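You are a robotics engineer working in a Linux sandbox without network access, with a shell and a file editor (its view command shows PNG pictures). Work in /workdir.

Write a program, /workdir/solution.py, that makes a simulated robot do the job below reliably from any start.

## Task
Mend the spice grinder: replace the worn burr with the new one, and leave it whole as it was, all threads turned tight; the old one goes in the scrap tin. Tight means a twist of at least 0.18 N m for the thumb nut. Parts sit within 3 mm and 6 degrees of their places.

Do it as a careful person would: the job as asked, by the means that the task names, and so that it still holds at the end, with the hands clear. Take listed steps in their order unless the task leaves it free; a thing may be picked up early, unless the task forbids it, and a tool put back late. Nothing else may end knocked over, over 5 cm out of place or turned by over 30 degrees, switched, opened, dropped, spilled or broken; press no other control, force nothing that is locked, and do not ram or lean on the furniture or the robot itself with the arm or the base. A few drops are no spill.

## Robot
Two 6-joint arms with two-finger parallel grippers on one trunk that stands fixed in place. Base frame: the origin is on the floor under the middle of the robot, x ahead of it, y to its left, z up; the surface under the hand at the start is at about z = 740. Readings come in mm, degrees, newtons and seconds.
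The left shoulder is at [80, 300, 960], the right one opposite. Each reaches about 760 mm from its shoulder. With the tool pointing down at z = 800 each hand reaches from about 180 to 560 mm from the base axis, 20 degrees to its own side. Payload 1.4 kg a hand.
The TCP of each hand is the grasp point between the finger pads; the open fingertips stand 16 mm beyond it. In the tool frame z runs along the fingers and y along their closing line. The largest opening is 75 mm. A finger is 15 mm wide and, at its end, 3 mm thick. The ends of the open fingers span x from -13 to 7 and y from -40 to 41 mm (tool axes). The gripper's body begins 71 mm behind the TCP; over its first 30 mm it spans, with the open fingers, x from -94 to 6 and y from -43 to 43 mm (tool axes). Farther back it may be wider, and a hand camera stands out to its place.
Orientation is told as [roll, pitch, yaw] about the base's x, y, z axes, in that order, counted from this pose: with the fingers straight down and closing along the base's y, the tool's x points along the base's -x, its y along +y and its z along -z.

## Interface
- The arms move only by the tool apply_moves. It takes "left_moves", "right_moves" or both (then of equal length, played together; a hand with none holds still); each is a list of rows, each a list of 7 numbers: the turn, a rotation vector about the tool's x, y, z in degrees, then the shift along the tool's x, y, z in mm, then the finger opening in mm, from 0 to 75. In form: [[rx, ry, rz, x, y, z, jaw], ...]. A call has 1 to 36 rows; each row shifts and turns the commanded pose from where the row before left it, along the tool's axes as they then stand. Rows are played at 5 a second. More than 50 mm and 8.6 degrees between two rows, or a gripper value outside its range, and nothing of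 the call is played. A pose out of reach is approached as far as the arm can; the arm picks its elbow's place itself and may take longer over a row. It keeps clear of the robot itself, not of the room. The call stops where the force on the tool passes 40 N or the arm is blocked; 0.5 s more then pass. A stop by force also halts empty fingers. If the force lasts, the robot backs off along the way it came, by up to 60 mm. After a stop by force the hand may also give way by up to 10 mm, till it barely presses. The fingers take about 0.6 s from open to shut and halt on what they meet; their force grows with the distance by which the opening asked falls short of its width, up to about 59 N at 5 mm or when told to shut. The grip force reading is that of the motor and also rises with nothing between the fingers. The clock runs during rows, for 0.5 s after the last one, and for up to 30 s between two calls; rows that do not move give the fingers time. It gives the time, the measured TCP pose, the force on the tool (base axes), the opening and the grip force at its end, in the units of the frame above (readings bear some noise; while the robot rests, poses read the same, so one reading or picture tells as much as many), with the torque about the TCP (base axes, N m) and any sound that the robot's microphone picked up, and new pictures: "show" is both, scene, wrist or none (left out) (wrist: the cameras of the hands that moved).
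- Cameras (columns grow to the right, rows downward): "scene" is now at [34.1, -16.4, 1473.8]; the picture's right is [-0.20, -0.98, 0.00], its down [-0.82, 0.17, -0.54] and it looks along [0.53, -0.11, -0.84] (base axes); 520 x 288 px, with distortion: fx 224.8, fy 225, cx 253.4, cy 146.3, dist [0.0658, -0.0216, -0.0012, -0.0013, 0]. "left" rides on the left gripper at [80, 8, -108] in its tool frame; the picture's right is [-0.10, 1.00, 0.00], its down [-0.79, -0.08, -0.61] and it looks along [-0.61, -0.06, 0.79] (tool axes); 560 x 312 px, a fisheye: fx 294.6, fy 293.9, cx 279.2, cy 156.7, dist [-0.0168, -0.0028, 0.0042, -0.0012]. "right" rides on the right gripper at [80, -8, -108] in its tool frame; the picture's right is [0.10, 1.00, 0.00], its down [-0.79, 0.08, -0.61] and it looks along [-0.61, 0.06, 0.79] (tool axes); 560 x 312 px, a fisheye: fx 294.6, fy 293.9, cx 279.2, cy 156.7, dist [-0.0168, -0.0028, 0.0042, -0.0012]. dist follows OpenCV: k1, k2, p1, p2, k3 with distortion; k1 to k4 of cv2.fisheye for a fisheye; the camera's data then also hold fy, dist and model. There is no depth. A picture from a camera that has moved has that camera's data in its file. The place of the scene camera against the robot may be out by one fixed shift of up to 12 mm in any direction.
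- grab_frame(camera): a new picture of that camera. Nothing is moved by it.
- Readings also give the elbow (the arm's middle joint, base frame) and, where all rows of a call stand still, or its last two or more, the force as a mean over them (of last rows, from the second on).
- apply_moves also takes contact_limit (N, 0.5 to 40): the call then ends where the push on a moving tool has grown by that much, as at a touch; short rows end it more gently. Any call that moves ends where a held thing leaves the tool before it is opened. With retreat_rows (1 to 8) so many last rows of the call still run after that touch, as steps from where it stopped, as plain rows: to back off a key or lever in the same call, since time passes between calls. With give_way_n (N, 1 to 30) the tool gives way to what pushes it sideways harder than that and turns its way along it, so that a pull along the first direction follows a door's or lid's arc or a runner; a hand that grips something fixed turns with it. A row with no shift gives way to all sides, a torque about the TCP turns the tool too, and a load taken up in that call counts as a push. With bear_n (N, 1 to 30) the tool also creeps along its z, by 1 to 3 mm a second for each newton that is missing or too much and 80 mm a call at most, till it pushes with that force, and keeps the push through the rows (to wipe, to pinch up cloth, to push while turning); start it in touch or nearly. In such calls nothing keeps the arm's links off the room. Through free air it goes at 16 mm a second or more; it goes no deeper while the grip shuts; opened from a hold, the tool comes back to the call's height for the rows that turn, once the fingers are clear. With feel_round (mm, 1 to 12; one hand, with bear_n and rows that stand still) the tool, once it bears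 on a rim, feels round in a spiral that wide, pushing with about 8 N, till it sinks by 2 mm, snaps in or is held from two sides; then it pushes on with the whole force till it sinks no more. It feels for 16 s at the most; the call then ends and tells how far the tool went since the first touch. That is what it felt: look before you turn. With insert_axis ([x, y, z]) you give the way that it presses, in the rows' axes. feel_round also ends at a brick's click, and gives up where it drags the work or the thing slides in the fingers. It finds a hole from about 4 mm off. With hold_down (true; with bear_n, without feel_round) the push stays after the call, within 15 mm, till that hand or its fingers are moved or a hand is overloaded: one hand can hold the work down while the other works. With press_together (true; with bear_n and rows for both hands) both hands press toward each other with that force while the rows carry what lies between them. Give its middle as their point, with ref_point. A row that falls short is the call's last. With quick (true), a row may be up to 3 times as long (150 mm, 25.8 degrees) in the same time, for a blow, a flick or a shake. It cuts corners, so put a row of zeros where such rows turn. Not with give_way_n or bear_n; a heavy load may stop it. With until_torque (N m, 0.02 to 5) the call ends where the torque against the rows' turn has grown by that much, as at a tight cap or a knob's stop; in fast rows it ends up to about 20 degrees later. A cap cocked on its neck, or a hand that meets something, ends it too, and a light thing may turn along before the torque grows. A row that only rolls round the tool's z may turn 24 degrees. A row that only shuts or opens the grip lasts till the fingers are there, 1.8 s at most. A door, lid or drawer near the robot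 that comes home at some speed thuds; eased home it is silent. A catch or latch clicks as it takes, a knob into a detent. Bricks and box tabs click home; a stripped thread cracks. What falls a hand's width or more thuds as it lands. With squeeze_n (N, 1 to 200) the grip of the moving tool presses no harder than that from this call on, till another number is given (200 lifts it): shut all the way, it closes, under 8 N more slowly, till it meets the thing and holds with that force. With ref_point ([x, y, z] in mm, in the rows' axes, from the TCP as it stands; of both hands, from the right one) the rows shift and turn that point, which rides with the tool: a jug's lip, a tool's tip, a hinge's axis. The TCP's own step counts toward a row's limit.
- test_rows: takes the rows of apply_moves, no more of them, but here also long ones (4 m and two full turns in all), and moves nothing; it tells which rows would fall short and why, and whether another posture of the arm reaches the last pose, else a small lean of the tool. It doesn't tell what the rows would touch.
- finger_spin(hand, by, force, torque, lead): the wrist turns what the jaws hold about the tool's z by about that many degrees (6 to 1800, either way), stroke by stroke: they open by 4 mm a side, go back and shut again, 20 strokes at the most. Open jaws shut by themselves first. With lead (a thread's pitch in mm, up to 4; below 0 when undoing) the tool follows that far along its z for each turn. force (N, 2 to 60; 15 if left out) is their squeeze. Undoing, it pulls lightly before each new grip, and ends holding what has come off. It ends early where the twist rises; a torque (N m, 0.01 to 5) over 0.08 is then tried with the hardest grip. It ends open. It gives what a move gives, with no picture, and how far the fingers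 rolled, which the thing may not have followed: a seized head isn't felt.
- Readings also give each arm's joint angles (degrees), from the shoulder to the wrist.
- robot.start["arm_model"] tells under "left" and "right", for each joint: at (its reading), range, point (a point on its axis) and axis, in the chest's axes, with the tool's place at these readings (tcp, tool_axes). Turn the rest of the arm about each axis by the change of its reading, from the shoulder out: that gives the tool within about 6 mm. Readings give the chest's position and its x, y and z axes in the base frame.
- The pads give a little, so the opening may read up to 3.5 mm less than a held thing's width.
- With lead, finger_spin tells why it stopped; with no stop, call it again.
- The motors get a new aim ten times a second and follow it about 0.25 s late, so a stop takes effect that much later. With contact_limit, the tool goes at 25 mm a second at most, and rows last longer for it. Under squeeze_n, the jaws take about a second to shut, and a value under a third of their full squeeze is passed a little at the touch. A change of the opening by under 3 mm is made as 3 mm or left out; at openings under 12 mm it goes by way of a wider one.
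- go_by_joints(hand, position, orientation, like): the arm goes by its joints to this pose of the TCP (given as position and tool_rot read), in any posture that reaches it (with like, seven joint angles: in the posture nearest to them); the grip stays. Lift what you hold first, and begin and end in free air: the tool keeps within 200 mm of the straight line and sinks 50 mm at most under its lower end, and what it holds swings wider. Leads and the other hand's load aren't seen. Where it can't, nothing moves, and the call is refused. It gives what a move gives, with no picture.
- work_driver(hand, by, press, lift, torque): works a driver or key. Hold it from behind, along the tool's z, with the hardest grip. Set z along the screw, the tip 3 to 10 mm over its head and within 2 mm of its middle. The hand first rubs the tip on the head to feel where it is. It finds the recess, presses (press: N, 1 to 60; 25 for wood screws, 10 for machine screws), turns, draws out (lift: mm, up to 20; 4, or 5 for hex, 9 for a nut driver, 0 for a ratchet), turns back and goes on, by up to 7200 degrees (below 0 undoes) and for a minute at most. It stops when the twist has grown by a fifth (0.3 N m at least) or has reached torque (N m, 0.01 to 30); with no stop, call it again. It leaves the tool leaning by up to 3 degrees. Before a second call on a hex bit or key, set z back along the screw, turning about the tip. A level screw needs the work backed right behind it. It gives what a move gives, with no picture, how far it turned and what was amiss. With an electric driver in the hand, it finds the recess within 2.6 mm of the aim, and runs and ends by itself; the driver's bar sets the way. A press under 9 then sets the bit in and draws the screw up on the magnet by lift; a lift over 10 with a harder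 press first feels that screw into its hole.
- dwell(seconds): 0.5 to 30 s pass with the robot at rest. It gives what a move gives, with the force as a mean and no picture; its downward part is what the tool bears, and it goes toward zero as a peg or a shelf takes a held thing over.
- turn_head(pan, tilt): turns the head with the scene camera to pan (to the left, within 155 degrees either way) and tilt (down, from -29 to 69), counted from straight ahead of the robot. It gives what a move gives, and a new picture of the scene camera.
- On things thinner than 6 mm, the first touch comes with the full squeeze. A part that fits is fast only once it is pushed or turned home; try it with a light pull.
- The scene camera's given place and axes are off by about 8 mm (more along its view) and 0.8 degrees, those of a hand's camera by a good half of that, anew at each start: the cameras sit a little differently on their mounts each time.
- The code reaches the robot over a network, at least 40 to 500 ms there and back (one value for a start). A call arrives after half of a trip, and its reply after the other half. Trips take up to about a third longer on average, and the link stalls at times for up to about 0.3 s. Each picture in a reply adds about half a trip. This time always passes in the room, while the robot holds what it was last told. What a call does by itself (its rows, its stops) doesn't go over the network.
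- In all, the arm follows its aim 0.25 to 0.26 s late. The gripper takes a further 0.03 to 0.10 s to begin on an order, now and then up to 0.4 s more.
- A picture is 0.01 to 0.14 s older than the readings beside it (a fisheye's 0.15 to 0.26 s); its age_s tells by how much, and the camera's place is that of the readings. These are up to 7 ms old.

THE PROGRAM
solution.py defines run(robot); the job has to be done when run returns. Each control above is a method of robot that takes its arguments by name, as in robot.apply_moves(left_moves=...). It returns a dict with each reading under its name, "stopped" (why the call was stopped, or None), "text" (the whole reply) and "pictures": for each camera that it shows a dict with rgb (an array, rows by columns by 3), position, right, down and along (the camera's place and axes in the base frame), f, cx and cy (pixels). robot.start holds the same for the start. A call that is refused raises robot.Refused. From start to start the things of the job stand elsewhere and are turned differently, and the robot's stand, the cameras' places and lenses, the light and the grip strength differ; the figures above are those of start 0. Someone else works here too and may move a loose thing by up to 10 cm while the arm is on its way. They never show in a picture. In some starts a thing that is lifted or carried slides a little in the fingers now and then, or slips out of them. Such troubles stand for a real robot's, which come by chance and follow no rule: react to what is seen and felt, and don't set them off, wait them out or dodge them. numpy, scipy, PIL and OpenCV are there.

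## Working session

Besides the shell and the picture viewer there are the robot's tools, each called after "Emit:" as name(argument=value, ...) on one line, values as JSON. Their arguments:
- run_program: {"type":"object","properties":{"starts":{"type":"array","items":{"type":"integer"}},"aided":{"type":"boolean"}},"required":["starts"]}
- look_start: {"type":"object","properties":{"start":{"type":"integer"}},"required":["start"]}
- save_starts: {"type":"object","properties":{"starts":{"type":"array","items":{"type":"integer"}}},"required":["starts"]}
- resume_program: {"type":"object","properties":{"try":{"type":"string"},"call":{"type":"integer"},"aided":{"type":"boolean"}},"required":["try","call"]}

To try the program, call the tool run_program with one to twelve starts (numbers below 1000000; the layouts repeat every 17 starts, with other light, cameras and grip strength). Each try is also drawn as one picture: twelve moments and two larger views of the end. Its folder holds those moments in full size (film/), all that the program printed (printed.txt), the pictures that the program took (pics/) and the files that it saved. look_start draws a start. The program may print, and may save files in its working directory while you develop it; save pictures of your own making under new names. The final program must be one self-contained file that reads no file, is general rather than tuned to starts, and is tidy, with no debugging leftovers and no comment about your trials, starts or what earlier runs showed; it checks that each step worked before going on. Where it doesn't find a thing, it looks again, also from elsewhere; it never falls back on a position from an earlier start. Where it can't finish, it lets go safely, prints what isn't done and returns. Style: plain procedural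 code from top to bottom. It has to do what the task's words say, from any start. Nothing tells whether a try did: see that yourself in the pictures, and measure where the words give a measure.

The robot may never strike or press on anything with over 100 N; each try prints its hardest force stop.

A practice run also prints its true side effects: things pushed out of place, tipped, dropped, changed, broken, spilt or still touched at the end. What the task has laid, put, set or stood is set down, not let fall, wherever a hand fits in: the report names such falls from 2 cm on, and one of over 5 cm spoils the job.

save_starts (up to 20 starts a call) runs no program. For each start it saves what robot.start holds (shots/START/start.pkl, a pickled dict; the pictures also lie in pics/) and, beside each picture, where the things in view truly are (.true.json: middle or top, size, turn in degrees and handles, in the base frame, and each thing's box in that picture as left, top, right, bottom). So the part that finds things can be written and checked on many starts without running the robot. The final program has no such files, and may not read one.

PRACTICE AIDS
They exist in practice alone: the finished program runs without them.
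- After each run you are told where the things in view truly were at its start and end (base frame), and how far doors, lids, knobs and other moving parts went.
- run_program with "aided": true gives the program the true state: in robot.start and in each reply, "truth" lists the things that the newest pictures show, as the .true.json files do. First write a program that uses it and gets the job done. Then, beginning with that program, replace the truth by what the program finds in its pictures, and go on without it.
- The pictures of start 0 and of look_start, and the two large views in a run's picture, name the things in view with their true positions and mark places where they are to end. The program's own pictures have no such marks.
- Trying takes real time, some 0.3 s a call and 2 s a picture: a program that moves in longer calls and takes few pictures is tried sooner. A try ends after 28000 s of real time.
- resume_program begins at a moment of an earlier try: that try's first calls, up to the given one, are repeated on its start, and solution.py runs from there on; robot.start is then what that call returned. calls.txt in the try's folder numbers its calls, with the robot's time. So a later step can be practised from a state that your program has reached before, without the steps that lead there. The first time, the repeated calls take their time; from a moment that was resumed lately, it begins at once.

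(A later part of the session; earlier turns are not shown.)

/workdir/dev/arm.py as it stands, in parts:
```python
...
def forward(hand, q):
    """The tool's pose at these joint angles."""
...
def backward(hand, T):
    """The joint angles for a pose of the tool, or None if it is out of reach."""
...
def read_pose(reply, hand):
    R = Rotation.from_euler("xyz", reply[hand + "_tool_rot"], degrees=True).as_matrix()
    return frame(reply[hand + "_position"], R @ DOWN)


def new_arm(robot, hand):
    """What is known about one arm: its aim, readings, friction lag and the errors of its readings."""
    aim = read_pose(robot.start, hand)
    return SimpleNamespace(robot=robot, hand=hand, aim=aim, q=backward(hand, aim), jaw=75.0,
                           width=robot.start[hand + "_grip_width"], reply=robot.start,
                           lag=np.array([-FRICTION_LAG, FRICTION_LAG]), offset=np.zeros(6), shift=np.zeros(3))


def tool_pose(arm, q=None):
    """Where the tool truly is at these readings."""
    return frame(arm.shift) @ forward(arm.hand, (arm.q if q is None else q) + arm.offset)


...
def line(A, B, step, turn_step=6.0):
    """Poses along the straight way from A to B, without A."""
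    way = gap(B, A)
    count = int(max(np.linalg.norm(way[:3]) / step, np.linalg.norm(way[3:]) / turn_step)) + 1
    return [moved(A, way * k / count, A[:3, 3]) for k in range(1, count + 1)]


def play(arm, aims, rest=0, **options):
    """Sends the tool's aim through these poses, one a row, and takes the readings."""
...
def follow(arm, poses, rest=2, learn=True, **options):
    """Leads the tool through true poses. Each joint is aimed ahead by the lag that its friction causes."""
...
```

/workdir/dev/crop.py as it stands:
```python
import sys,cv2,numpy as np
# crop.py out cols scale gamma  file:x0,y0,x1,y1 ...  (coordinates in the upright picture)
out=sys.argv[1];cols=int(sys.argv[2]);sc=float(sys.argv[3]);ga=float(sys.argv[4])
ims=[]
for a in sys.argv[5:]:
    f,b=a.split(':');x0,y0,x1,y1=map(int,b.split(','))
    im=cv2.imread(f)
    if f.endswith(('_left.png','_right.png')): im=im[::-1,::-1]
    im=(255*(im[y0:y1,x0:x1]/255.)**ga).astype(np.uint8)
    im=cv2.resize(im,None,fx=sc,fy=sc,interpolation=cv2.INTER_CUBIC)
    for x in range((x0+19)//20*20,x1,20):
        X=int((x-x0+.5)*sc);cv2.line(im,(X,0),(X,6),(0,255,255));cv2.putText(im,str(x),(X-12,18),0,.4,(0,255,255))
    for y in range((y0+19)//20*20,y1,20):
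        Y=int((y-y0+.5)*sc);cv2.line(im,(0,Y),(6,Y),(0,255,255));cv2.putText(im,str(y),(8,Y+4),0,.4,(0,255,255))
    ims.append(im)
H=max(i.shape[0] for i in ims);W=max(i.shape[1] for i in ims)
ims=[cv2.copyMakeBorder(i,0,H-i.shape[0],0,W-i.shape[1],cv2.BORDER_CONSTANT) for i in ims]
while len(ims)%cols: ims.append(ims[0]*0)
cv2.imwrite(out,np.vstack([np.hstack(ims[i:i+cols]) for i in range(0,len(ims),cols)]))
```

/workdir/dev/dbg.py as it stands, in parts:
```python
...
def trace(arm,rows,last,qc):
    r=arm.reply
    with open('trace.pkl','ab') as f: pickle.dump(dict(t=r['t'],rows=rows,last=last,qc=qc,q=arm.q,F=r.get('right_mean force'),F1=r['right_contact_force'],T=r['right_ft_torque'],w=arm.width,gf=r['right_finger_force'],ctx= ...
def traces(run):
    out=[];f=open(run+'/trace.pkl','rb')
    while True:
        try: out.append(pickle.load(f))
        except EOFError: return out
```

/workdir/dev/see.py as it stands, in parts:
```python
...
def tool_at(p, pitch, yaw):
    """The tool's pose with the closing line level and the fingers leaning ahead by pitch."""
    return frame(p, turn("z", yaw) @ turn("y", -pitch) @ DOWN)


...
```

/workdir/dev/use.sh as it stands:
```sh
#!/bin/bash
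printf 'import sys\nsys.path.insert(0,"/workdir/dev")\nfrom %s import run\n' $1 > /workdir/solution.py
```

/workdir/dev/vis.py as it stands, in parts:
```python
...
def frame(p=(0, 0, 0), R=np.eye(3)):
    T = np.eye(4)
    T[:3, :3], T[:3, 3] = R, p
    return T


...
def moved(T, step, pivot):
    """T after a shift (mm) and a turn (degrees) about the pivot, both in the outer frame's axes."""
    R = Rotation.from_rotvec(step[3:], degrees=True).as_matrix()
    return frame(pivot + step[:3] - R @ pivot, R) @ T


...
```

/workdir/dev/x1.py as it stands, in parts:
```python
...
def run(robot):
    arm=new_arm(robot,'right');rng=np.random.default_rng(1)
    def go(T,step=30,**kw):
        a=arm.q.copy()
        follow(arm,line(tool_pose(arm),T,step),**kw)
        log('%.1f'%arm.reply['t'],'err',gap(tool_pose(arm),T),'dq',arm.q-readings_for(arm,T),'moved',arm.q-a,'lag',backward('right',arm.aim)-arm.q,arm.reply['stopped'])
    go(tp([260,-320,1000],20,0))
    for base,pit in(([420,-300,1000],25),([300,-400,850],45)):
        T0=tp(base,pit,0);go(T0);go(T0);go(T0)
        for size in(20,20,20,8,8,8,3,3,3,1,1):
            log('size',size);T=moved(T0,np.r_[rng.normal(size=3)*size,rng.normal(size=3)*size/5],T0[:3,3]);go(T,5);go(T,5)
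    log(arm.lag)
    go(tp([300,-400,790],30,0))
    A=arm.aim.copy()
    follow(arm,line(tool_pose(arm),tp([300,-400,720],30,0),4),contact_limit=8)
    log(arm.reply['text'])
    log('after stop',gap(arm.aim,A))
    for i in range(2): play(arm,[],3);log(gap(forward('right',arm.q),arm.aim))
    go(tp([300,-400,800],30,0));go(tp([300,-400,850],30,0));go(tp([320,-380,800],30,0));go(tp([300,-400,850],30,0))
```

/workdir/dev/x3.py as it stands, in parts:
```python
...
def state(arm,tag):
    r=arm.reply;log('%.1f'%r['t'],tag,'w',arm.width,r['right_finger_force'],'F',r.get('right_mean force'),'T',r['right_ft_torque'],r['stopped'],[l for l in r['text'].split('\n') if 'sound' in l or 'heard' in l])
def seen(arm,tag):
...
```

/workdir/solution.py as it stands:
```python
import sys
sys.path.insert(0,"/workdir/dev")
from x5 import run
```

View /tmp/m.png

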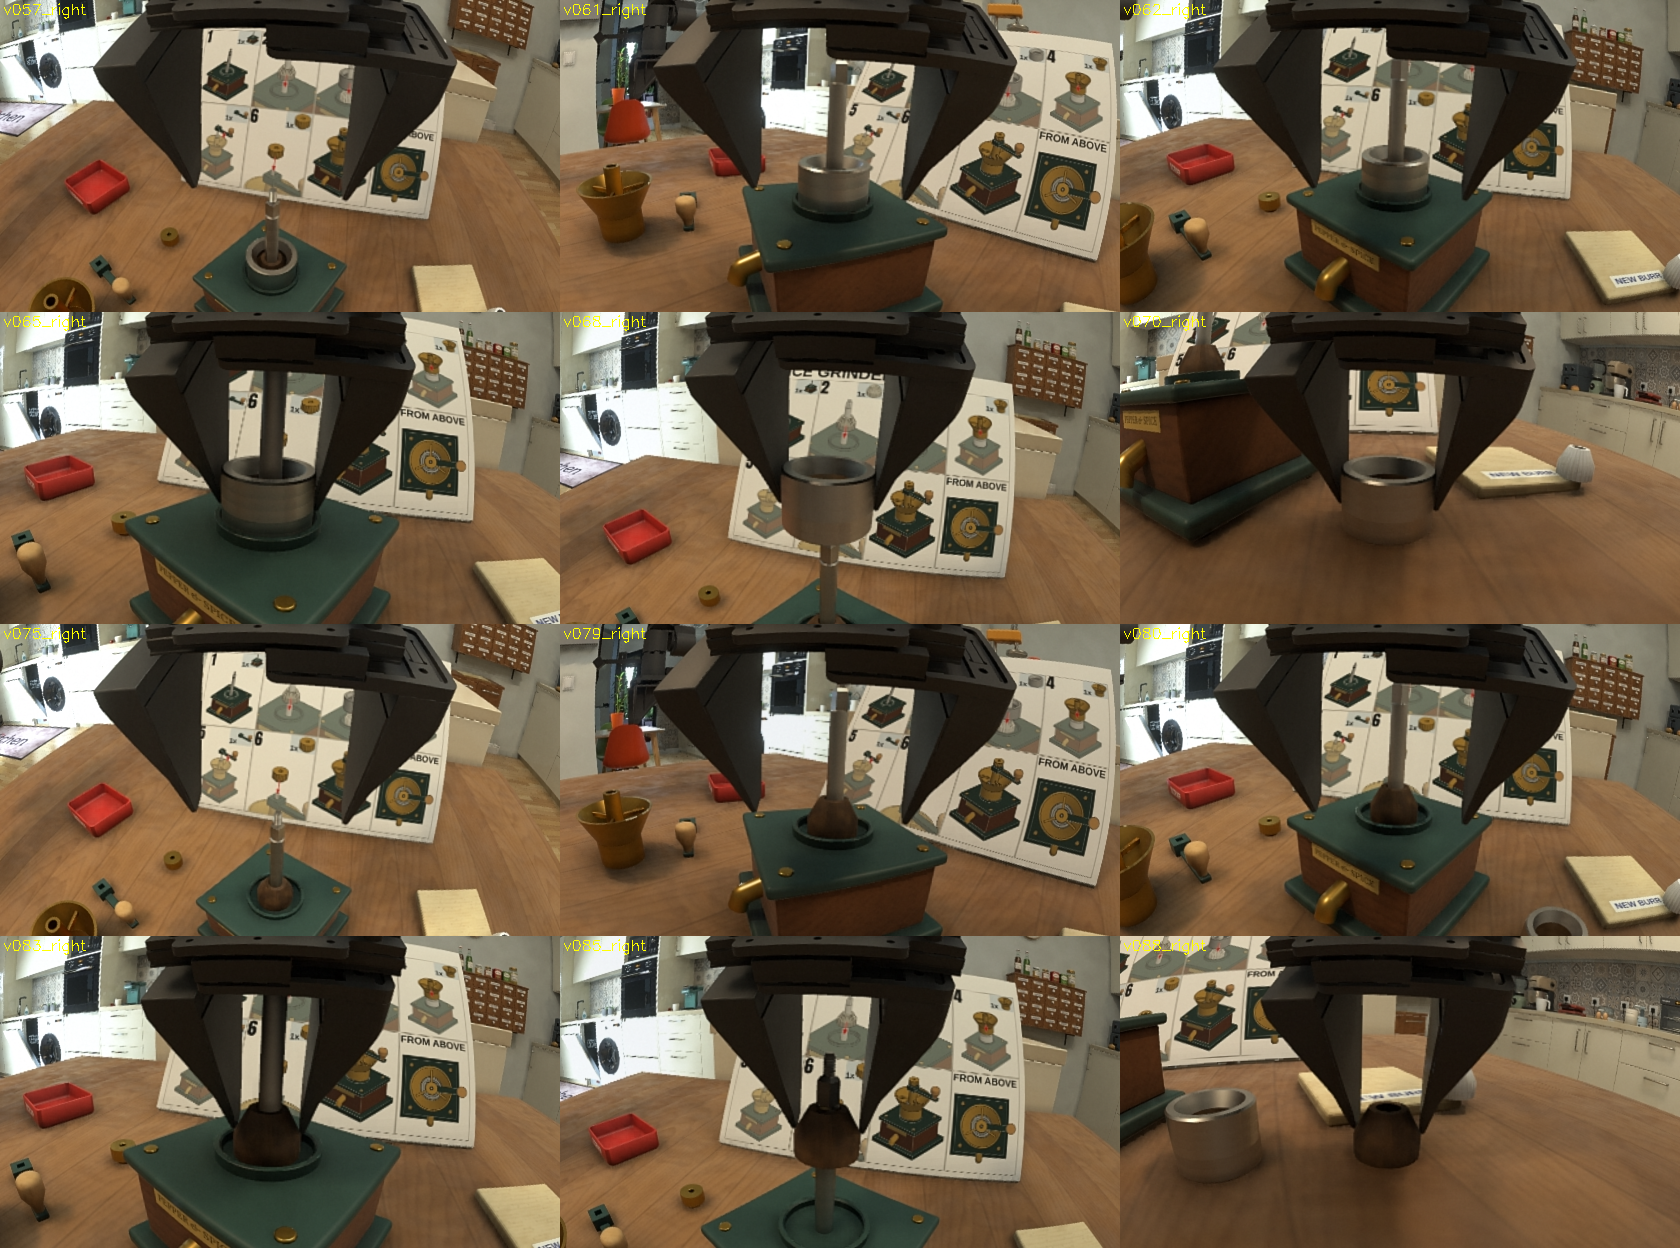

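View /tmp/m2.png

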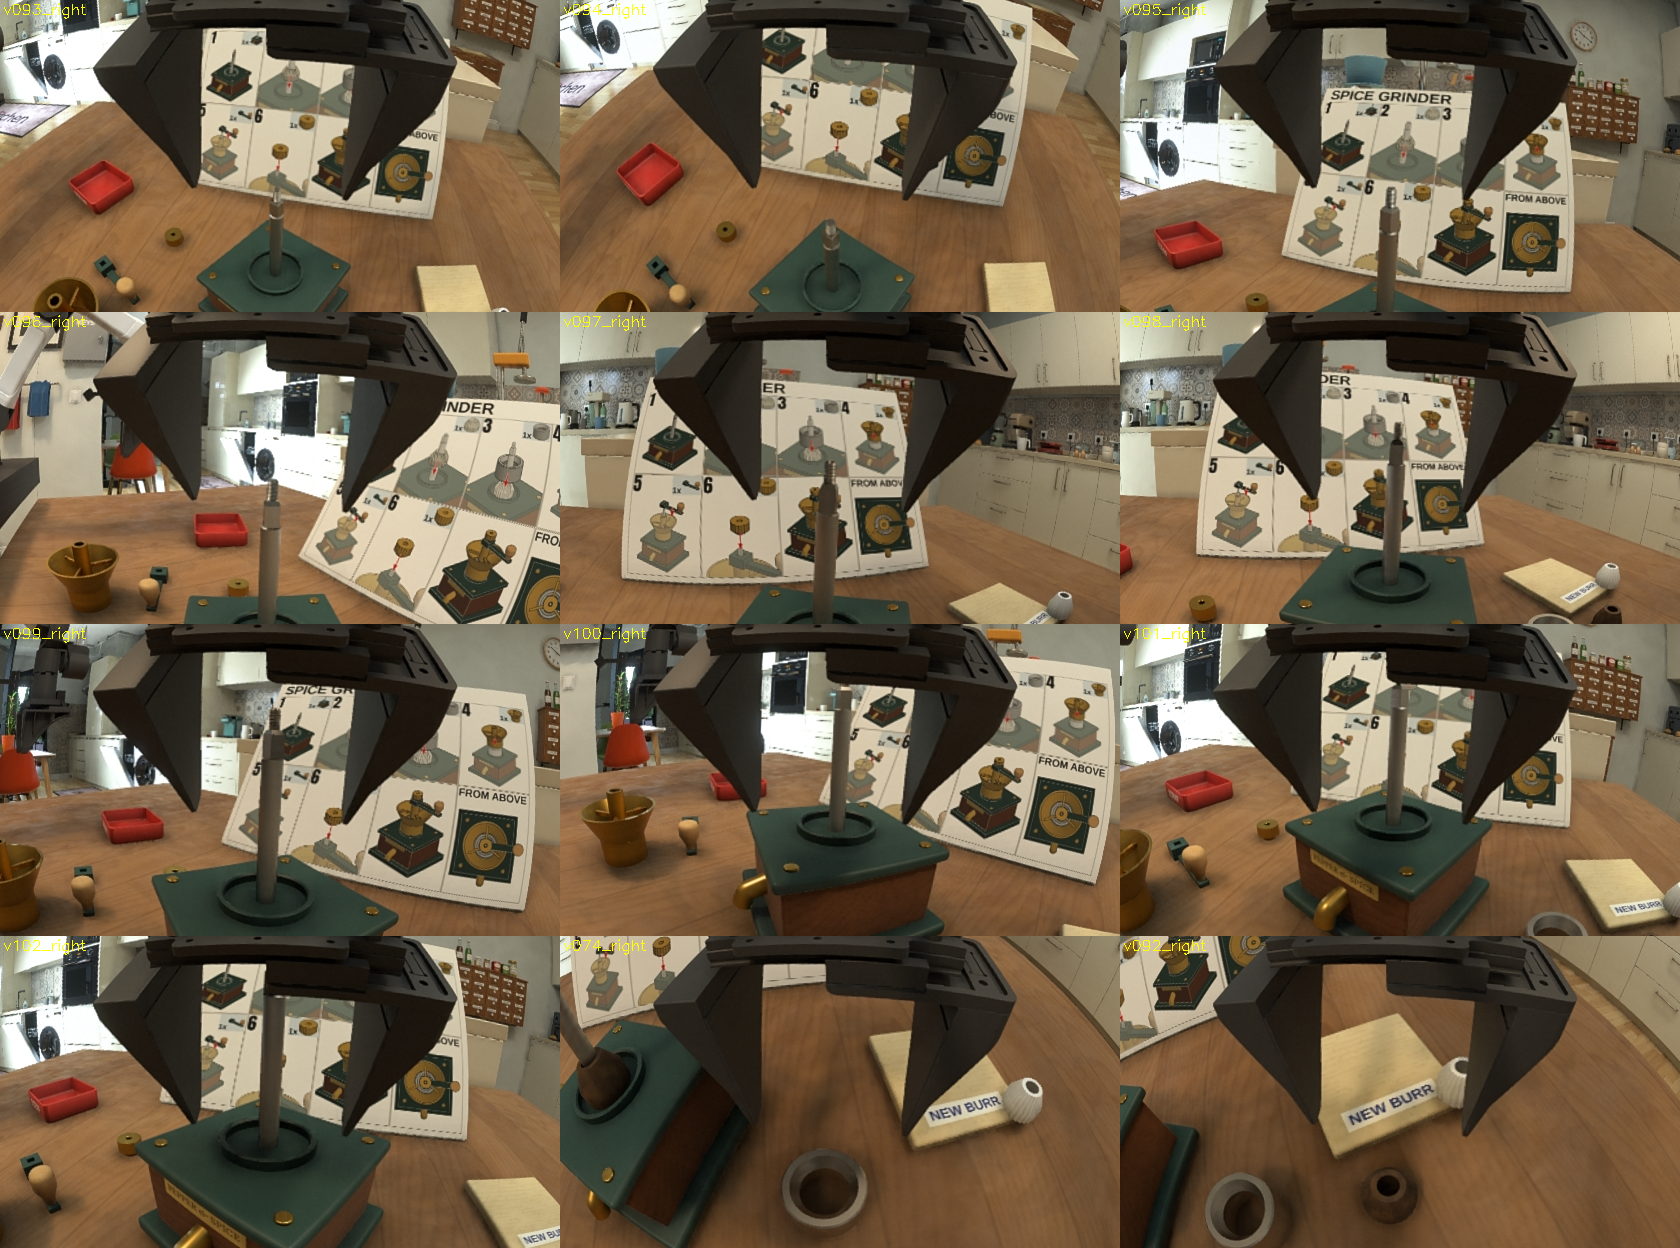

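```bash
cd /workdir
cat > dev/t1.py <<'E'
import sys;sys.path.insert(0,'dev')
from see import *
def jac(q):
    T=forward('right',q);J=np.array([gap(forward('right',q+d),T) for d in np.eye(6)*1e-3]).T/1e-3
    J[:3]*=1e-3*180/np.pi;return J  # m/rad, rad/rad
if __name__=='__main__':
  D=[d for d in traces(sys.argv[1]) if d['last'] and d['F'] is not None]
  tau=np.array([jac(d['q']).T@np.r_[d['F'],d['T']] for d in D]);lag=np.array([d['qc']-d['q'] for d in D])
  for j in range(6):
    A=np.c_[lag[:,j],np.ones(len(D))];k=np.linalg.lstsq(A,tau[:,j],rcond=None)[0];print(j,k,(A@k-tau[:,j]).std())
  for a,b in zip(D,D[1:]): print(b['t'],len(b['rows']),b['w'],'dq',b['q']-a['q'],'lag',b['qc']-b['q'])
E
python3 dev/t1.py runs/011_start0
```

```text
0 [-0.65  0.19] 0.19928601813645755
1 [-0.69 -0.75] 1.1223387861302991
2 [-1.05 -0.  ] 0.6635051816680602
3 [ 0.23 -0.1 ] 0.65774724236432
4 [ 0.07 -0.03] 0.10324173383027038
5 [-0.12  0.05] 0.05315586949352233
410.3 6 75.0 dq [  0.08  21.3  -27.08  15.68  -0.06  -0.25] lag [ 0.47  1.1  -2.4   2.08 -0.16 -0.09]
413.1 10 75.0 dq [ -0.01 -31.11  55.72 -60.01  -0.22   0.39] lag [ 0.43 -1.57  0.59  0.03 -0.05  0.79]
415.7 9 75.0 dq [12.15  6.65  2.37  0.29 27.91 32.31] lag [ 0.84  0.06 -1.55  2.1   1.31  1.3 ]
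419.5 15 75.0 dq [-23.94   5.13   0.8   -0.77 -53.1  -67.22] lag [ 0.02 -0.42 -0.85  1.43 -0.4  -0.23]
422.4 10 75.0 dq [11.9  -5.73  5.32 -3.17 25.16 34.64] lag [ 0.66 -1.91  0.7   1.54  1.04  1.13]
424.9 9 66.1 dq [  0.26  10.6  -13.29   2.68   0.32   0.23] lag [ 0.42 -0.22 -0.7   1.07  0.72  0.9 ]
427.4 7 66.1 dq [-0.24  2.34  2.36 -4.9  -0.42 -0.21] lag [ 0.14 -0.03  0.85 -0.55 -0.16 -0.2 ]
428.8 4 66.1 dq [ 0.23  0.04  0.03 -0.08  0.17 -0.06] lag [ 0.47 -0.07  1.   -0.71  0.97 -0.14]
430.2 4 66.1 dq [-0.15  0.01  0.05 -0.16 -0.08  0.22] lag [ 0.1  -0.08  0.94 -0.55 -0.2   0.97]
431.6 4 66.1 dq [ 0.01 -0.01 -0.01  0.02 -0.04 -0.08] lag [ 0.1  -0.06  0.95 -0.67 -0.15 -0.28]
433.1 4 66.1 dq [-0.02 -0.02  0.09 -0.18  0.14 -0.11] lag [ 0.12 -0.05  0.86 -0.49  0.95 -0.18]
435.1 1 44.5 dq [ 0.1   0.02 -0.08 -0.14  0.15 -0.26] lag [ 0.02 -0.06  0.94 -0.35  0.8   0.09]
438.0 6 44.5 dq [-0.02 -1.49 -0.95  2.85 -0.26  0.24] lag [ 0.07 -2.37 -1.31  2.15 -0.18  1.18]
442.4 13 44.5 dq [-0.08 -5.19 -5.14 11.94 -0.26 -0.  ] lag [ 0.15 -2.35 -1.65  0.87  0.08  1.17]
447.6 17 44.5 dq [-0.06 -4.33 -9.66 14.19  0.4   0.39] lag [ 0.21 -2.07 -1.82  0.55  0.89  0.78]
452.4 15 44.5 dq [-18.63  12.36  30.9  -43.52   1.58   1.76] lag [-0.04 -1.03  0.83 -1.21  0.48  0.64]
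454.5 7 44.5 dq [-0.09  5.21  0.58 -7.51 -0.55 -0.54] lag [-0.04 -0.68  1.33 -1.   -0.22 -0.15]
456.7 1 74.5 dq [-0.   -0.02  0.07 -0.55  0.   -0.01] lag [-0.04 -0.66  1.26 -0.45 -0.22 -0.15]
458.9 7 74.5 dq [-0.01 -8.05 -1.34  9.49 -0.   -0.01] lag [-0.02 -2.04 -0.81  1.91 -0.22  0.89]
462.0 7 74.5 dq [ -0.32   7.21 -18.04  25.92  -0.59  -0.06] lag [ 0.02 -0.16 -0.47  1.21 -0.15  0.95]
464.4 8 74.5 dq [ -0.12  20.56 -34.13  33.96  -0.35  -0.31] lag [-0.18  0.19 -0.46  0.68 -0.3  -0.01]
468.2 15 74.5 dq [ 19.32 -35.11  11.47   3.63  -0.37  -1.45] lag [ 0.58 -1.73  0.56  1.41 -0.05  0.17]
470.2 6 74.5 dq [  0.15  20.89 -27.27  16.37   0.23   0.11] lag [ 0.43  0.39 -1.12  1.45  0.71  0.99]
473.2 11 74.5 dq [ -0.31 -31.68  56.32 -60.35  -0.22   0.17] lag [-0.02 -1.64  0.92 -0.52 -0.01  0.88]
475.8 9 74.5 dq [12.54  6.66  2.78  0.12 28.13 32.59] lag [ 0.69 -0.07 -1.28  1.76  1.28  1.25]
479.4 14 74.5 dq [-24.32   5.15   0.23  -0.73 -53.04 -66.87] lag [-0.3  -0.39 -0.53  1.13 -0.54 -0.4 ]
482.0 9 74.5 dq [11.87 -5.69  5.82 -3.85 25.2  34.15] lag [ 0.63 -1.69  0.41  1.98  0.89  1.2 ]
485.1 9 42.8 dq [  0.08  11.21 -13.7    3.3   -0.55   0.06] lag [ 0.55 -0.25 -0.7   1.05  0.06  1.22]
487.3 7 43.1 dq [-0.22  2.39  1.54 -4.84  0.52  0.26] lag [-0.04  0.15  1.07 -1.24  0.84  0.95]
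488.8 4 42.8 dq [ 0.29 -0.01  0.23 -0.62 -0.21 -0.18] lag [ 0.5   0.39  1.13 -0.95 -0.01 -0.23]
490.2 4 43.1 dq [-0.31  0.03 -0.02  0.09  0.2  -0.01] lag [-0.03  0.36  1.3   1.3   0.79 -0.22]
491.6 4 43.1 dq [ 0.25 -0.15  0.15 -0.1  -0.18  0.04] lag [ 0.48  0.51  1.15  1.4   0.03 -0.26]
493.0 4 43.1 dq [-0.21  0.1  -0.15  0.14  0.2  -0.01] lag [ 0.03  0.71  1.37  1.26  0.77 -0.27]
494.6 1 30.8 dq [ 0.15 -0.02  0.07 -0.15 -0.02 -0.21] lag [-0.12  0.73  1.3   1.41  0.79 -0.05]
497.6 6 30.8 dq [-0.08 -1.26 -0.97  2.44 -0.15  0.45] lag [-0.04 -2.14 -0.99  2.54  0.03  0.89]
501.9 13 30.8 dq [ 0.06 -5.32 -5.41 10.73 -0.06 -0.3 ] lag [ 0.49 -2.03 -1.    2.44  0.99 -0.21]
506.8 16 30.8 dq [-0.03 -4.4  -8.97 14.57  0.01 -0.04] lag [ 0.52 -1.74 -1.77  1.72  0.96 -0.17]
512.0 17 30.8 dq [-31.77  15.89  26.87 -42.16   2.42   3.14] lag [-0.12 -0.71  0.71 -0.41  0.3   0.54]
514.2 7 30.8 dq [-0.08  3.94  0.08 -5.94 -0.31 -0.54] lag [-0.04  0.47  1.22 -0.52 -0.32 -0.3 ]
516.3 1 53.8 dq [-0.    1.03  0.11 -0.34  0.02  0.1 ] lag [-0.04 -0.56  1.1  -0.18 -0.35 -0.4 ]
518.5 7 53.8 dq [ 0.34 -7.67 -1.59  9.16  0.07 -0.06] lag [ 0.22 -2.3  -0.42  1.6  -0.58 -0.39]
521.6 7 75.0 dq [ -0.61   7.28 -17.72  26.02  -0.93  -0.13] lag [-0.17 -0.07 -0.47  1.22 -0.45 -0.28]
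524.1 8 75.0 dq [ -0.48  20.54 -35.96  35.1   -0.87  -0.35] lag [-0.23  0.33 -0.59  0.88 -0.56 -0.3 ]
528.5 18 75.0 dq [ 32.44 -39.54  17.79   1.23  -0.82  -2.6 ] lag [ 0.69 -1.24  0.13  1.25  0.08  0.19]
530.5 6 75.0 dq [  0.19  21.73 -27.81  16.48   0.29   0.25] lag [ 0.64  0.43 -0.83  1.07  0.83  1.06]
533.3 10 75.0 dq [  0.06 -31.73  56.88 -60.95   0.03   0.32] lag [ 0.58 -1.69  0.46  0.15  0.87  0.85]
536.5 12 75.0 dq [-11.93  13.14 -14.64  19.04 -35.75 -47.01] lag [-0.17 -0.02 -1.39  1.65 -0.47 -0.36]
540.6 17 75.0 dq [ 19.6   -3.05   8.12 -15.73  61.19  75.27] lag [ 0.62  0.2  -1.46  2.08  1.09  1.24]
542.6 6 75.0 dq [ 4.73 -3.76  8.65 -2.88  3.09  4.72] lag [ 0.69 -1.8   0.51  0.17  1.16  1.  ]
546.1 13 75.0 dq [-18.86   3.97  -0.21  -8.56 -46.87 -52.35] lag [-0.02 -0.21 -1.23  1.77 -0.04 -0.12]
548.1 6 75.0 dq [ -5.61   0.76   1.7    7.76  -6.6  -15.14] lag [-0.21  0.11  0.25  1.35 -0.57 -0.46]
550.7 9 75.0 dq [12.14 -4.9   4.21 -3.53 25.53 34.63] lag [ 0.49 -1.92 -0.97  1.91  0.65  0.82]
552.7 6 75.0 dq [ -0.21  11.24 -10.3    0.66  -0.32  -0.29] lag [-0.09  0.1  -1.27  0.63 -0.49 -0.24]
```

```bash
cd /workdir && cat > dev/t2.py <<'E'
from t1 import *
D=[d for d in traces(sys.argv[1]) if d['last']]
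M=[]
for a,b in zip(D,D[1:]):
    if len(b['rows'])<2: continue
    # last direction of the command
    T=forward('right',b['qc']);qs=[b['qc']]
    for r in b['rows'][::-1]:
        T=T@inv(moved(np.eye(4),np.r_[r[3:6],r[:3]],np.zeros(3)));qs.append(backward('right',T))
    qs=np.array(qs[::-1]);m={44.5:0,30.8:1}.get(b['w'],2)
    if m==1 and b['t']>514 or 486<b['t']<495: continue
    for j in range(6):
        x=qs[:,j];dq=b['q'][j]-a['q'][j]
        if abs(dq)>1 and abs(x[-1]-(x.max() if dq>0 else x.min()))<1e-3: M.append((b,j,np.sign(dq),m,abs(x[-6]-x[-5]) if len(x)>6 else 0))
def res(x):
    out=[]
    for b,j,s,m,v in M:
        T=moved(forward('right',b['qc']),x[:6],np.array([400,-300,880.]));lag=backward('right',T)-b['q']
        g=jac(b['q'])[2,j]*[1,x[12],0][m]*x[13+j]
        out.append(lag[j]-s*x[6+j]-g)
    return np.r_[out,(x[12]-.3)*.3,x[13:]*.01,x[:6]*.003]
r=least_squares(res,np.r_[np.zeros(6),FRICTION_LAG,.3,np.ones(6)]);print(r.x)
for j in range(6): print(j,[(int(s),round(e,2)) for (b,jj,s,m,v),e in zip(M,r.fun) if jj==j and 1] and np.array([e for (b,jj,s,m,v),e in zip(M,r.fun) if jj==j]))
E
cd dev && python3 t2.py ../runs/011_start0
```

```text
[ 0.27 -0.98 -5.5   0.07  0.44  0.17  0.33  0.94  0.86  0.94  0.59  0.61 -0.14 -0.    1.38  1.38  9.01 -8.81  2.9 ]
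0 [ 0.18  0.13 -0.    0.07 -0.06  0.02 -0.2  -0.03  0.07  0.06 -0.03 -0.    0.    0.08 -0.11 -0.17]
1 [ 0.71  0.22 -0.12 -0.23  0.07 -0.22  0.04 -0.01 -0.12  0.01 -0.22  0.17  0.21  0.03  0.28 -0.18 -0.01  0.16 -0.24 -0.19  0.3  -0.24 -0.31 -0.32 -0.19 -0.36 -0.06  0.15  0.48  0.3   0.05  0.1  -0.01 -0.09 -0.1   0.03
  0.14]
2 [-1.04  0.09  0.07  0.32  0.09 -0.1  -0.08  0.1  -0.06  0.26  0.12  0.2   0.25  0.42 -0.22  0.32  0.09 -0.53 -0.48  0.22  0.12 -0.2  -0.22  0.53 -0.03 -0.43  0.09 -0.61 -0.29]
3 [ 0.5   0.19 -0.56 -0.29  1.19 -0.15 -0.48 -0.41 -0.07  0.2  -0.3  -0.57 -0.21 -0.13 -0.36 -0.58  0.81  0.71  0.   -0.19 -0.01 -0.2  -0.27 -0.37 -0.51  0.31  0.33  0.1  -0.14]
4 [ 0.28  0.    0.1  -0.24  0.25 -0.14 -0.05 -0.33 -0.04  0.11  0.11  0.26 -0.15 -0.3 ]
5 [ 0.3  -0.    0.13 -0.32  0.35  0.25 -0.18  0.2  -0.4   0.37 -0.15  0.29  0.01  0.18 -0.25 -0.15]
```

```bash
cd /workdir && cat > dev/x6.py <<'E'
from x3 import *
def run(robot):
    arm=new_arm(robot,'right');H='right'
    def lag(): return backward(H,arm.aim)-arm.q
    def goq(q,n,rest): 
        q0=backward(H,arm.aim);play(arm,[forward(H,q0+(q-q0)*k/n) for k in range(1,n+1)],rest)
    def probe(tag,detail=False):
        q0=backward(H,arm.aim);s=np.array([1,-1,1,1,1,1.]);L=[]
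        for d in(1,-1):
            goq(q0+d*2.5*s,3,0)
            for i in range(3 if detail else 1):
                if detail: log('   ',arm.reply['t'],lag()*s)
                play(arm,[],1 if detail else 4)
            L.append(lag())
        goq(q0,2,0)
        log(tag,'centre',(L[0]+L[1])/2,'half',s*(L[0]-L[1])/2)
    p=tool_pose(arm)[:3,3]
    follow(arm,line(tool_pose(arm),tool_at([p[0]-20,p[1],1000],25,0),30),rest=2,learn=False)
    probe('first',True)
    A=tool_at([440,-300,1010],25,0);play(arm,line(arm.aim,A,30),3);probe('far')
    for k in range(3):
        play(arm,[tool_at([440,-300,1010],25,a) for a in list(range(-7,-71,-7))+list(range(-63,71,7))+list(range(63,-1,-7))])
    probe('after strokes')
    B=tool_at([400,-320,1010],25,0)
    rpy=Rotation.from_matrix(B[:3,:3]@DOWN).as_euler('xyz',degrees=True)
    r=robot.go_by_joints(hand=H,position=[400,-320,1010],orientation=[float(x) for x in rpy]);log('gbj',r['t'],arm.reply['t'],gap(read_pose(r,H),B),r['text'][-300:].replace('\n','|'));arm.aim=B;play(arm,[],2)
    probe('after gbj')
    play(arm,line(arm.aim,tool_at([330,-130,1000],25,30),30)+line(tool_at([330,-130,1000],25,30),tool_at([330,-20,1000],25,45),30)+line(tool_at([330,-20,1000],25,45),tool_at([330,-20,820],25,45),30),2);probe('low')
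    A=arm.aim.copy()
    play(arm,line(arm.aim,frame([0,0,-90])@arm.aim,5),contact_limit=6);log('stop',arm.reply['stopped'],gap(arm.aim,A))
    play(arm,[],2);log('moved after',gap(forward(H,arm.q),arm.aim),arm.reply['right_mean force'])
    play(arm,line(arm.aim,A,30),2);probe('after stop')
E
dev/use.sh x6
```

```text
(no output)
```

Emit:
run_program(starts=[0,17,34,51])

```text
start 0: the program ran to its end; ended at 86 s after 48 calls; force stops 0; side effects: none; picture: runs/012_start0/film.png
truly, at the start (base frame, mm): spice grinder base middle [418.0, -255.0, 828.0], turned -116.0 degrees; new burr middle [411.0, -535.0, 762.0], turned -35.0 degrees; grinding ring middle [424.0, -258.0, 827.0], turned -116.0 degrees; brass hopper middle [424.0, -258.0, 855.0], turned -116.0 degrees; grinder crank middle [408.0, -289.0, 910.0], turned -116.0 degrees; thumb nut middle [424.0, -258.0, 914.0], turned -116.0 degrees; worn burr middle [424.0, -258.0, 824.0], turned -116.0 degrees; scrap tin top [545.0, 88.0, 744.0], turned -108.0 degrees; spares board middle [454.0, -485.0, 745.0], turned -86.0 degrees; scrap tin middle [545.0, 88.0, 754.0], turned -108.0 degrees; spice grinder leaflet middle [708.0, -267.0, 873.0], turned -91.0 degrees
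truly, at the end (base frame, mm): spice grinder base middle [418.0, -255.0, 828.0], turned -116.0 degrees; brass hopper middle [424.0, -258.0, 855.0], turned -116.0 degrees; thumb nut middle [424.0, -258.0, 914.0], turned -116.0 degrees; scrap tin top [545.0, 88.0, 744.0], turned -108.0 degrees; scrap tin middle [545.0, 88.0, 754.0], turned -108.0 degrees

start 17: the program ran to its end; ended at 94 s after 48 calls; force stops 0; side effects: none; picture: runs/012_start17/film.png
truly, at the start (base frame, mm): spice grinder base middle [418.0, -255.0, 828.0], turned -116.0 degrees; new burr middle [411.0, -535.0, 762.0], turned -35.0 degrees; grinding ring middle [424.0, -258.0, 827.0], turned -116.0 degrees; brass hopper middle [424.0, -258.0, 855.0], turned -116.0 degrees; grinder crank middle [408.0, -289.0, 910.0], turned -116.0 degrees; thumb nut middle [424.0, -258.0, 914.0], turned -116.0 degrees; worn burr middle [424.0, -258.0, 824.0], turned -116.0 degrees; scrap tin top [545.0, 88.0, 744.0], turned -108.0 degrees; spares board middle [454.0, -485.0, 745.0], turned -86.0 degrees; scrap tin middle [545.0, 88.0, 754.0], turned -108.0 degrees; spice grinder leaflet middle [708.0, -267.0, 873.0], turned -91.0 degrees
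truly, at the end (base frame, mm): spice grinder base middle [418.0, -255.0, 828.0], turned -116.0 degrees; brass hopper middle [424.0, -258.0, 855.0], turned -116.0 degrees; thumb nut middle [424.0, -258.0, 914.0], turned -116.0 degrees; scrap tin top [545.0, 88.0, 744.0], turned -108.0 degrees; scrap tin middle [545.0, 88.0, 754.0], turned -108.0 degrees

start 34: the program ran to its end; ended at 91 s after 48 calls; force stops 0; side effects: none; picture: runs/012_start34/film.png
truly, at the start (base frame, mm): spice grinder base middle [418.0, -255.0, 828.0], turned -116.0 degrees; new burr middle [411.0, -535.0, 762.0], turned -35.0 degrees; grinding ring middle [424.0, -258.0, 827.0], turned -116.0 degrees; brass hopper middle [424.0, -258.0, 855.0], turned -116.0 degrees; grinder crank middle [408.0, -289.0, 910.0], turned -116.0 degrees; thumb nut middle [424.0, -258.0, 914.0], turned -116.0 degrees; scrap tin top [545.0, 88.0, 744.0], turned -108.0 degrees; spares board middle [454.0, -485.0, 745.0], turned -86.0 degrees; scrap tin middle [545.0, 88.0, 754.0], turned -108.0 degrees; spice grinder leaflet middle [708.0, -267.0, 873.0], turned -91.0 degrees
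truly, at the end (base frame, mm): spice grinder base middle [418.0, -255.0, 828.0], turned -116.0 degrees; brass hopper middle [424.0, -258.0, 855.0], turned -116.0 degrees; scrap tin top [545.0, 88.0, 744.0], turned -108.0 degrees; scrap tin middle [545.0, 88.0, 754.0], turned -108.0 degrees

start 51: the program ran to its end; ended at 83 s after 48 calls; force stops 0; side effects: none; picture: runs/012_start51/film.png
truly, at the start (base frame, mm): spice grinder base middle [418.0, -255.0, 828.0], turned -116.0 degrees; new burr middle [411.0, -535.0, 762.0], turned -35.0 degrees; grinding ring middle [424.0, -258.0, 827.0], turned -116.0 degrees; brass hopper middle [424.0, -258.0, 855.0], turned -116.0 degrees; grinder crank middle [408.0, -289.0, 910.0], turned -116.0 degrees; thumb nut middle [424.0, -258.0, 914.0], turned -116.0 degrees; scrap tin top [545.0, 88.0, 744.0], turned -108.0 degrees; spares board middle [454.0, -485.0, 745.0], turned -86.0 degrees; scrap tin middle [545.0, 88.0, 754.0], turned -108.0 degrees; spice grinder leaflet middle [708.0, -267.0, 873.0], turned -91.0 degrees
truly, at the end (base frame, mm): spice grinder base middle [418.0, -255.0, 828.0], turned -116.0 degrees; brass hopper middle [424.0, -258.0, 855.0], turned -116.0 degrees; scrap tin top [545.0, 88.0, 744.0], turned -108.0 degrees; scrap tin middle [545.0, 88.0, 754.0], turned -108.0 degrees
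```

```bash
cd /workdir; for d in runs/012_*; do echo $d; stat -c '%y' $d/solution.py $d/log.txt; cut -c1-420 $d/log.txt; done
```

```text
runs/012_start0
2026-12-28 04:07:36.626829478 +0000
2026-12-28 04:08:36.848769415 +0000
    3.2 [0.38 0.38 0.85 0.78 0.8  0.77]
    4.1 [0.22 0.33 0.75 0.72 0.54 0.62]
    4.9 [0.22 0.3  0.72 0.73 0.54 0.62]
    6.9 [-0.3  -0.5  -1.07 -0.97 -0.99 -0.93]
    7.7 [-0.26 -0.56 -1.13 -0.79 -0.58 -0.54]
    8.6 [-0.26 -0.53 -1.1  -0.8  -0.58 -0.54]
first centre [-0.02  0.12 -0.19 -0.04 -0.02  0.04] half [0.24 0.39 0.87 0.78 0.56 0.58]
far centre [-0.06  0.15 -0.51  0.21 -0.06  0.14] half [0.23 0.96 0.99 0.68 0.5  0.58]
after strokes centre [-0.09 -0.07 -0.2  -0.17 -0.06  0.03] half [0.34 0.96 0.99 0.56 0.61 0.67]
gbj 54.2 53.2 [ 6.   -1.3   2.8  -0.28 -0.7  -1.03] orque: [-0.04, -0.03, -0.06]|right_grip_width: 75.0|right_finger_force: 0.1|right_joint angles: [-3.6, 2.4, 0.0, 95.7, 56.2, 89.1, -2.5]|right_elbow: [90.9, -301.9, 1224.1]|chest position: [0.1, 0.1, 960.0]|chest axes: [[1.0, 0.0, 0.0], [0.0, 1.0, 0.0], [0.0, 0.0, 1.0]]|head pan, tilt: [-11.6, 57.4]
after gbj centre [-0.01 -0.12 -0.25  0.23 -0.03  0.01] half [0.39 0.69 0.84 0.56 0.62 0.68]
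low centre [ 0.13 -0.23  0.   -0.15  0.1   0.05] half [0.27 1.1  0.73 0.79 0.85 0.77]
stop stopped in row 19 (right hand): the force on the tool changed by as much as was asked; the commanded pose now lies on the row's line, as far along as the tool got [  3.6    3.1  -72.6    0.35  -0.22   0.24]
moved after [ 0.   0.   0.1  0.  -0.   0. ] [-0.62, -0.15, 0.83]
after stop centre [ 0.11 -0.14 -0.08 -0.13  0.2   0.02] half [0.3  1.33 0.96 0.84 0.64 0.53]
runs/012_start17
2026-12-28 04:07:36.504766869 +0000
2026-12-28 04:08:41.901674836 +0000
    3.4 [0.42 0.45 0.52 1.08 0.88 0.7 ]
    4.4 [0.4  0.35 0.49 0.9  0.73 0.6 ]
    5.3 [0.4  0.32 0.46 0.91 0.73 0.6 ]
    7.7 [-0.82 -0.51 -1.44 -0.7  -1.05 -1.21]
    8.7 [-0.72 -0.46 -1.31 -0.51 -0.55 -0.86]
    9.6 [-0.69 -0.44 -1.28 -0.52 -0.53 -0.84]
first centre [-0.15  0.06 -0.41  0.19  0.1  -0.12] half [0.54 0.35 0.83 0.73 0.63 0.72]
far centre [ 0.03 -0.23 -0.19  0.18  0.08 -0.  ] half [0.44 0.85 0.93 0.33 0.68 0.72]
after strokes centre [-0.09  0.04 -0.38  0.05 -0.09 -0.1 ] half [0.46 0.86 0.82 0.88 0.73 0.83]
gbj 58.6 57.5 [ 5.8  -1.1   3.   -0.46 -1.   -1.02] [-0.05, -0.04, -0.07]|right_grip_width: 75.0|right_finger_force: 0.0|right_joint angles: [-3.5, 2.1, 0.0, 96.2, 55.8, 89.3, -2.4]|right_elbow: [89.1, -301.9, 1224.1]|chest position: [0.1, 0.1, 960.0]|chest axes: [[1.0, 0.0, 0.0001], [0.0, 1.0, 0.0], [-0.0001, 0.0, 1.0]]|head pan, tilt: [-12.3, 58.9]
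after gbj centre [ 0.24 -0.26  0.15 -0.23 -0.04  0.25] half [0.38 0.96 0.99 0.78 0.58 0.58]
low centre [-0.12 -0.27 -0.06  0.11 -0.21 -0.1 ] half [0.11 1.16 0.67 0.89 0.49 0.54]
stop stopped in row 19 (right hand): the force on the tool changed by as much as was asked; the commanded pose now lies on the row's line, as far along as the tool got [  3.7    3.9  -72.6    0.69  -0.3    0.23]
moved after [ 0.   0.   0.1 -0.  -0.  -0. ] [-0.66, -0.31, 1.38]
after stop centre [-0.1  -0.24 -0.19 -0.05 -0.04 -0.03] half [0.41 1.08 0.91 0.69 0.83 0.95]
runs/012_start34
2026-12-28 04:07:34.514731907 +0000
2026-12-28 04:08:39.293032870 +0000
    3.4 [0.51 0.43 1.01 0.66 0.96 0.88]
    4.3 [0.46 0.34 0.95 0.54 0.8  0.74]
    5.2 [0.42 0.43 1.   0.48 0.78 0.71]
    7.5 [-0.34 -0.37 -1.02 -0.88 -1.11 -0.96]
    8.4 [-0.32 -0.26 -0.91 -0.82 -0.56 -0.5 ]
    9.4 [-0.32 -0.24 -0.87 -0.83 -0.56 -0.5 ]
first centre [ 0.05 -0.04  0.01 -0.13  0.11  0.11] half [0.37 0.36 0.95 0.63 0.67 0.61]
far centre [ 0.18 -0.26 -0.02 -0.12  0.12  0.31] half [0.29 0.86 0.82 0.7  0.61 0.59]
after strokes centre [ 0.07 -0.24  0.06 -0.21 -0.06  0.04] half [0.18 0.76 0.68 0.83 0.71 0.66]
gbj 57.2 56.2 [ 5.5  -0.2   3.4  -0.28 -0.9  -0.93]  [-0.05, -0.05, -0.07]|right_grip_width: 74.9|right_finger_force: 0.1|right_joint angles: [-3.5, 2.2, 0.0, 95.9, 56.1, 89.2, -2.4]|right_elbow: [89.9, -301.9, 1223.9]|chest position: [0.1, 0.0, 959.9]|chest axes: [[1.0, 0.0, 0.0001], [0.0, 1.0, 0.0], [-0.0001, 0.0, 1.0]]|head pan, tilt: [-8.7, 64.4]
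after gbj centre [ 0.14 -0.15  0.03 -0.07  0.16  0.01] half [0.36 0.5  0.59 0.77 0.65 0.7 ]
low centre [ 0.15 -0.04 -0.14 -0.22 -0.02 -0.03] half [0.25 1.2  0.95 0.57 0.61 0.67]
stop stopped in row 19 (right hand): the force on the tool changed by as much as was asked; the commanded pose now lies on the row's line, as far along as the tool got [  3.     3.   -72.3    0.61  -0.1    0.37]
moved after [-0.1 -0.   0.   0.  -0.  -0. ] [-0.56, -0.2, 1.43]
after stop centre [-0.02 -0.26  0.01 -0.14 -0.15  0.04] half [0.29 0.96 0.58 0.89 0.79 0.75]
runs/012_start51
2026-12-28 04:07:36.896581051 +0000
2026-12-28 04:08:37.040769423 +0000
    3.1 [0.35 0.5  0.86 0.99 0.88 0.91]
    3.9 [0.25 0.5  0.82 0.82 0.65 0.64]
    4.7 [0.25 0.5  0.82 0.82 0.65 0.64]
    6.6 [-0.1  -0.49 -1.05 -1.07 -0.96 -0.66]
    7.3 [-0.15 -0.43 -0.98 -0.91 -0.59 -0.36]
    8.1 [-0.15 -0.5  -1.03 -0.83 -0.58 -0.36]
first centre [ 0.05 -0.   -0.1  -0.01  0.03  0.14] half [0.2  0.47 0.89 0.84 0.62 0.5 ]
far centre [-0.02 -0.22 -0.01 -0.21 -0.14  0.18] half [0.32 0.73 0.67 0.76 0.61 0.57]
after strokes centre [ 0.04  0.23 -0.55  0.13 -0.01  0.15] half [0.31 1.1  1.35 0.51 0.69 0.65]
gbj 52.4 51.6 [ 5.7  -0.6   2.5  -0.37 -0.7  -1.07] [0.02, -0.05, -0.11]|right_grip_width: 75.0|right_finger_force: 0.1|right_joint angles: [-3.5, 2.4, 0.0, 95.9, 56.1, 89.2, -2.4]|right_elbow: [91.0, -301.9, 1224.0]|chest position: [-0.0, 0.0, 959.8]|chest axes: [[1.0, 0.0, 0.0001], [0.0, 1.0, 0.0], [-0.0001, 0.0, 1.0]]|head pan, tilt: [-33.0, 51.7]
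after gbj centre [ 0.21 -0.07 -0.08 -0.09  0.07  0.04] half [0.33 0.79 0.79 0.81 0.65 0.71]
low centre [ 0.11 -0.15 -0.33  0.29 -0.03  0.06] half [0.35 1.03 0.64 0.51 0.77 0.72]
stop stopped in row 19 (right hand): the force on the tool changed by as much as was asked; the commanded pose now lies on the row's line, as far along as the tool got [  2.3    1.6  -72.4    0.69  -0.3    0.43]
moved after [ 0. -0.  0. -0. -0.  0.] [-0.84, -0.39, 1.46]
after stop centre [ 0.1   0.   -0.45  0.16  0.09  0.15] half [0.44 1.07 0.8  0.9  0.84 0.89]
```

```bash
cd /workdir
R=runs/011_start0; python3 dev/crop.py /tmp/c.png 5 4 0.7 $R/v095_right.png:230,170,310,280 $R/v096_right.png:230,150,310,260 $R/v085_right.png:230,110,310,240  runs/010_start0/v047_right.png:230,100,310,210 runs/010_start0/v037_right.png:230,140,310,230 $R/v068_right.png:220,135,320,260 $R/v074_right.png:215,200,315,310 runs/004_start0/shot021_right.png:205,215,285,305 runs/004_start0/shot022_right.png:205,215,285,305 runs/010_start0/v023_right.png:230,140,310,220
```

```text
(no output)
```

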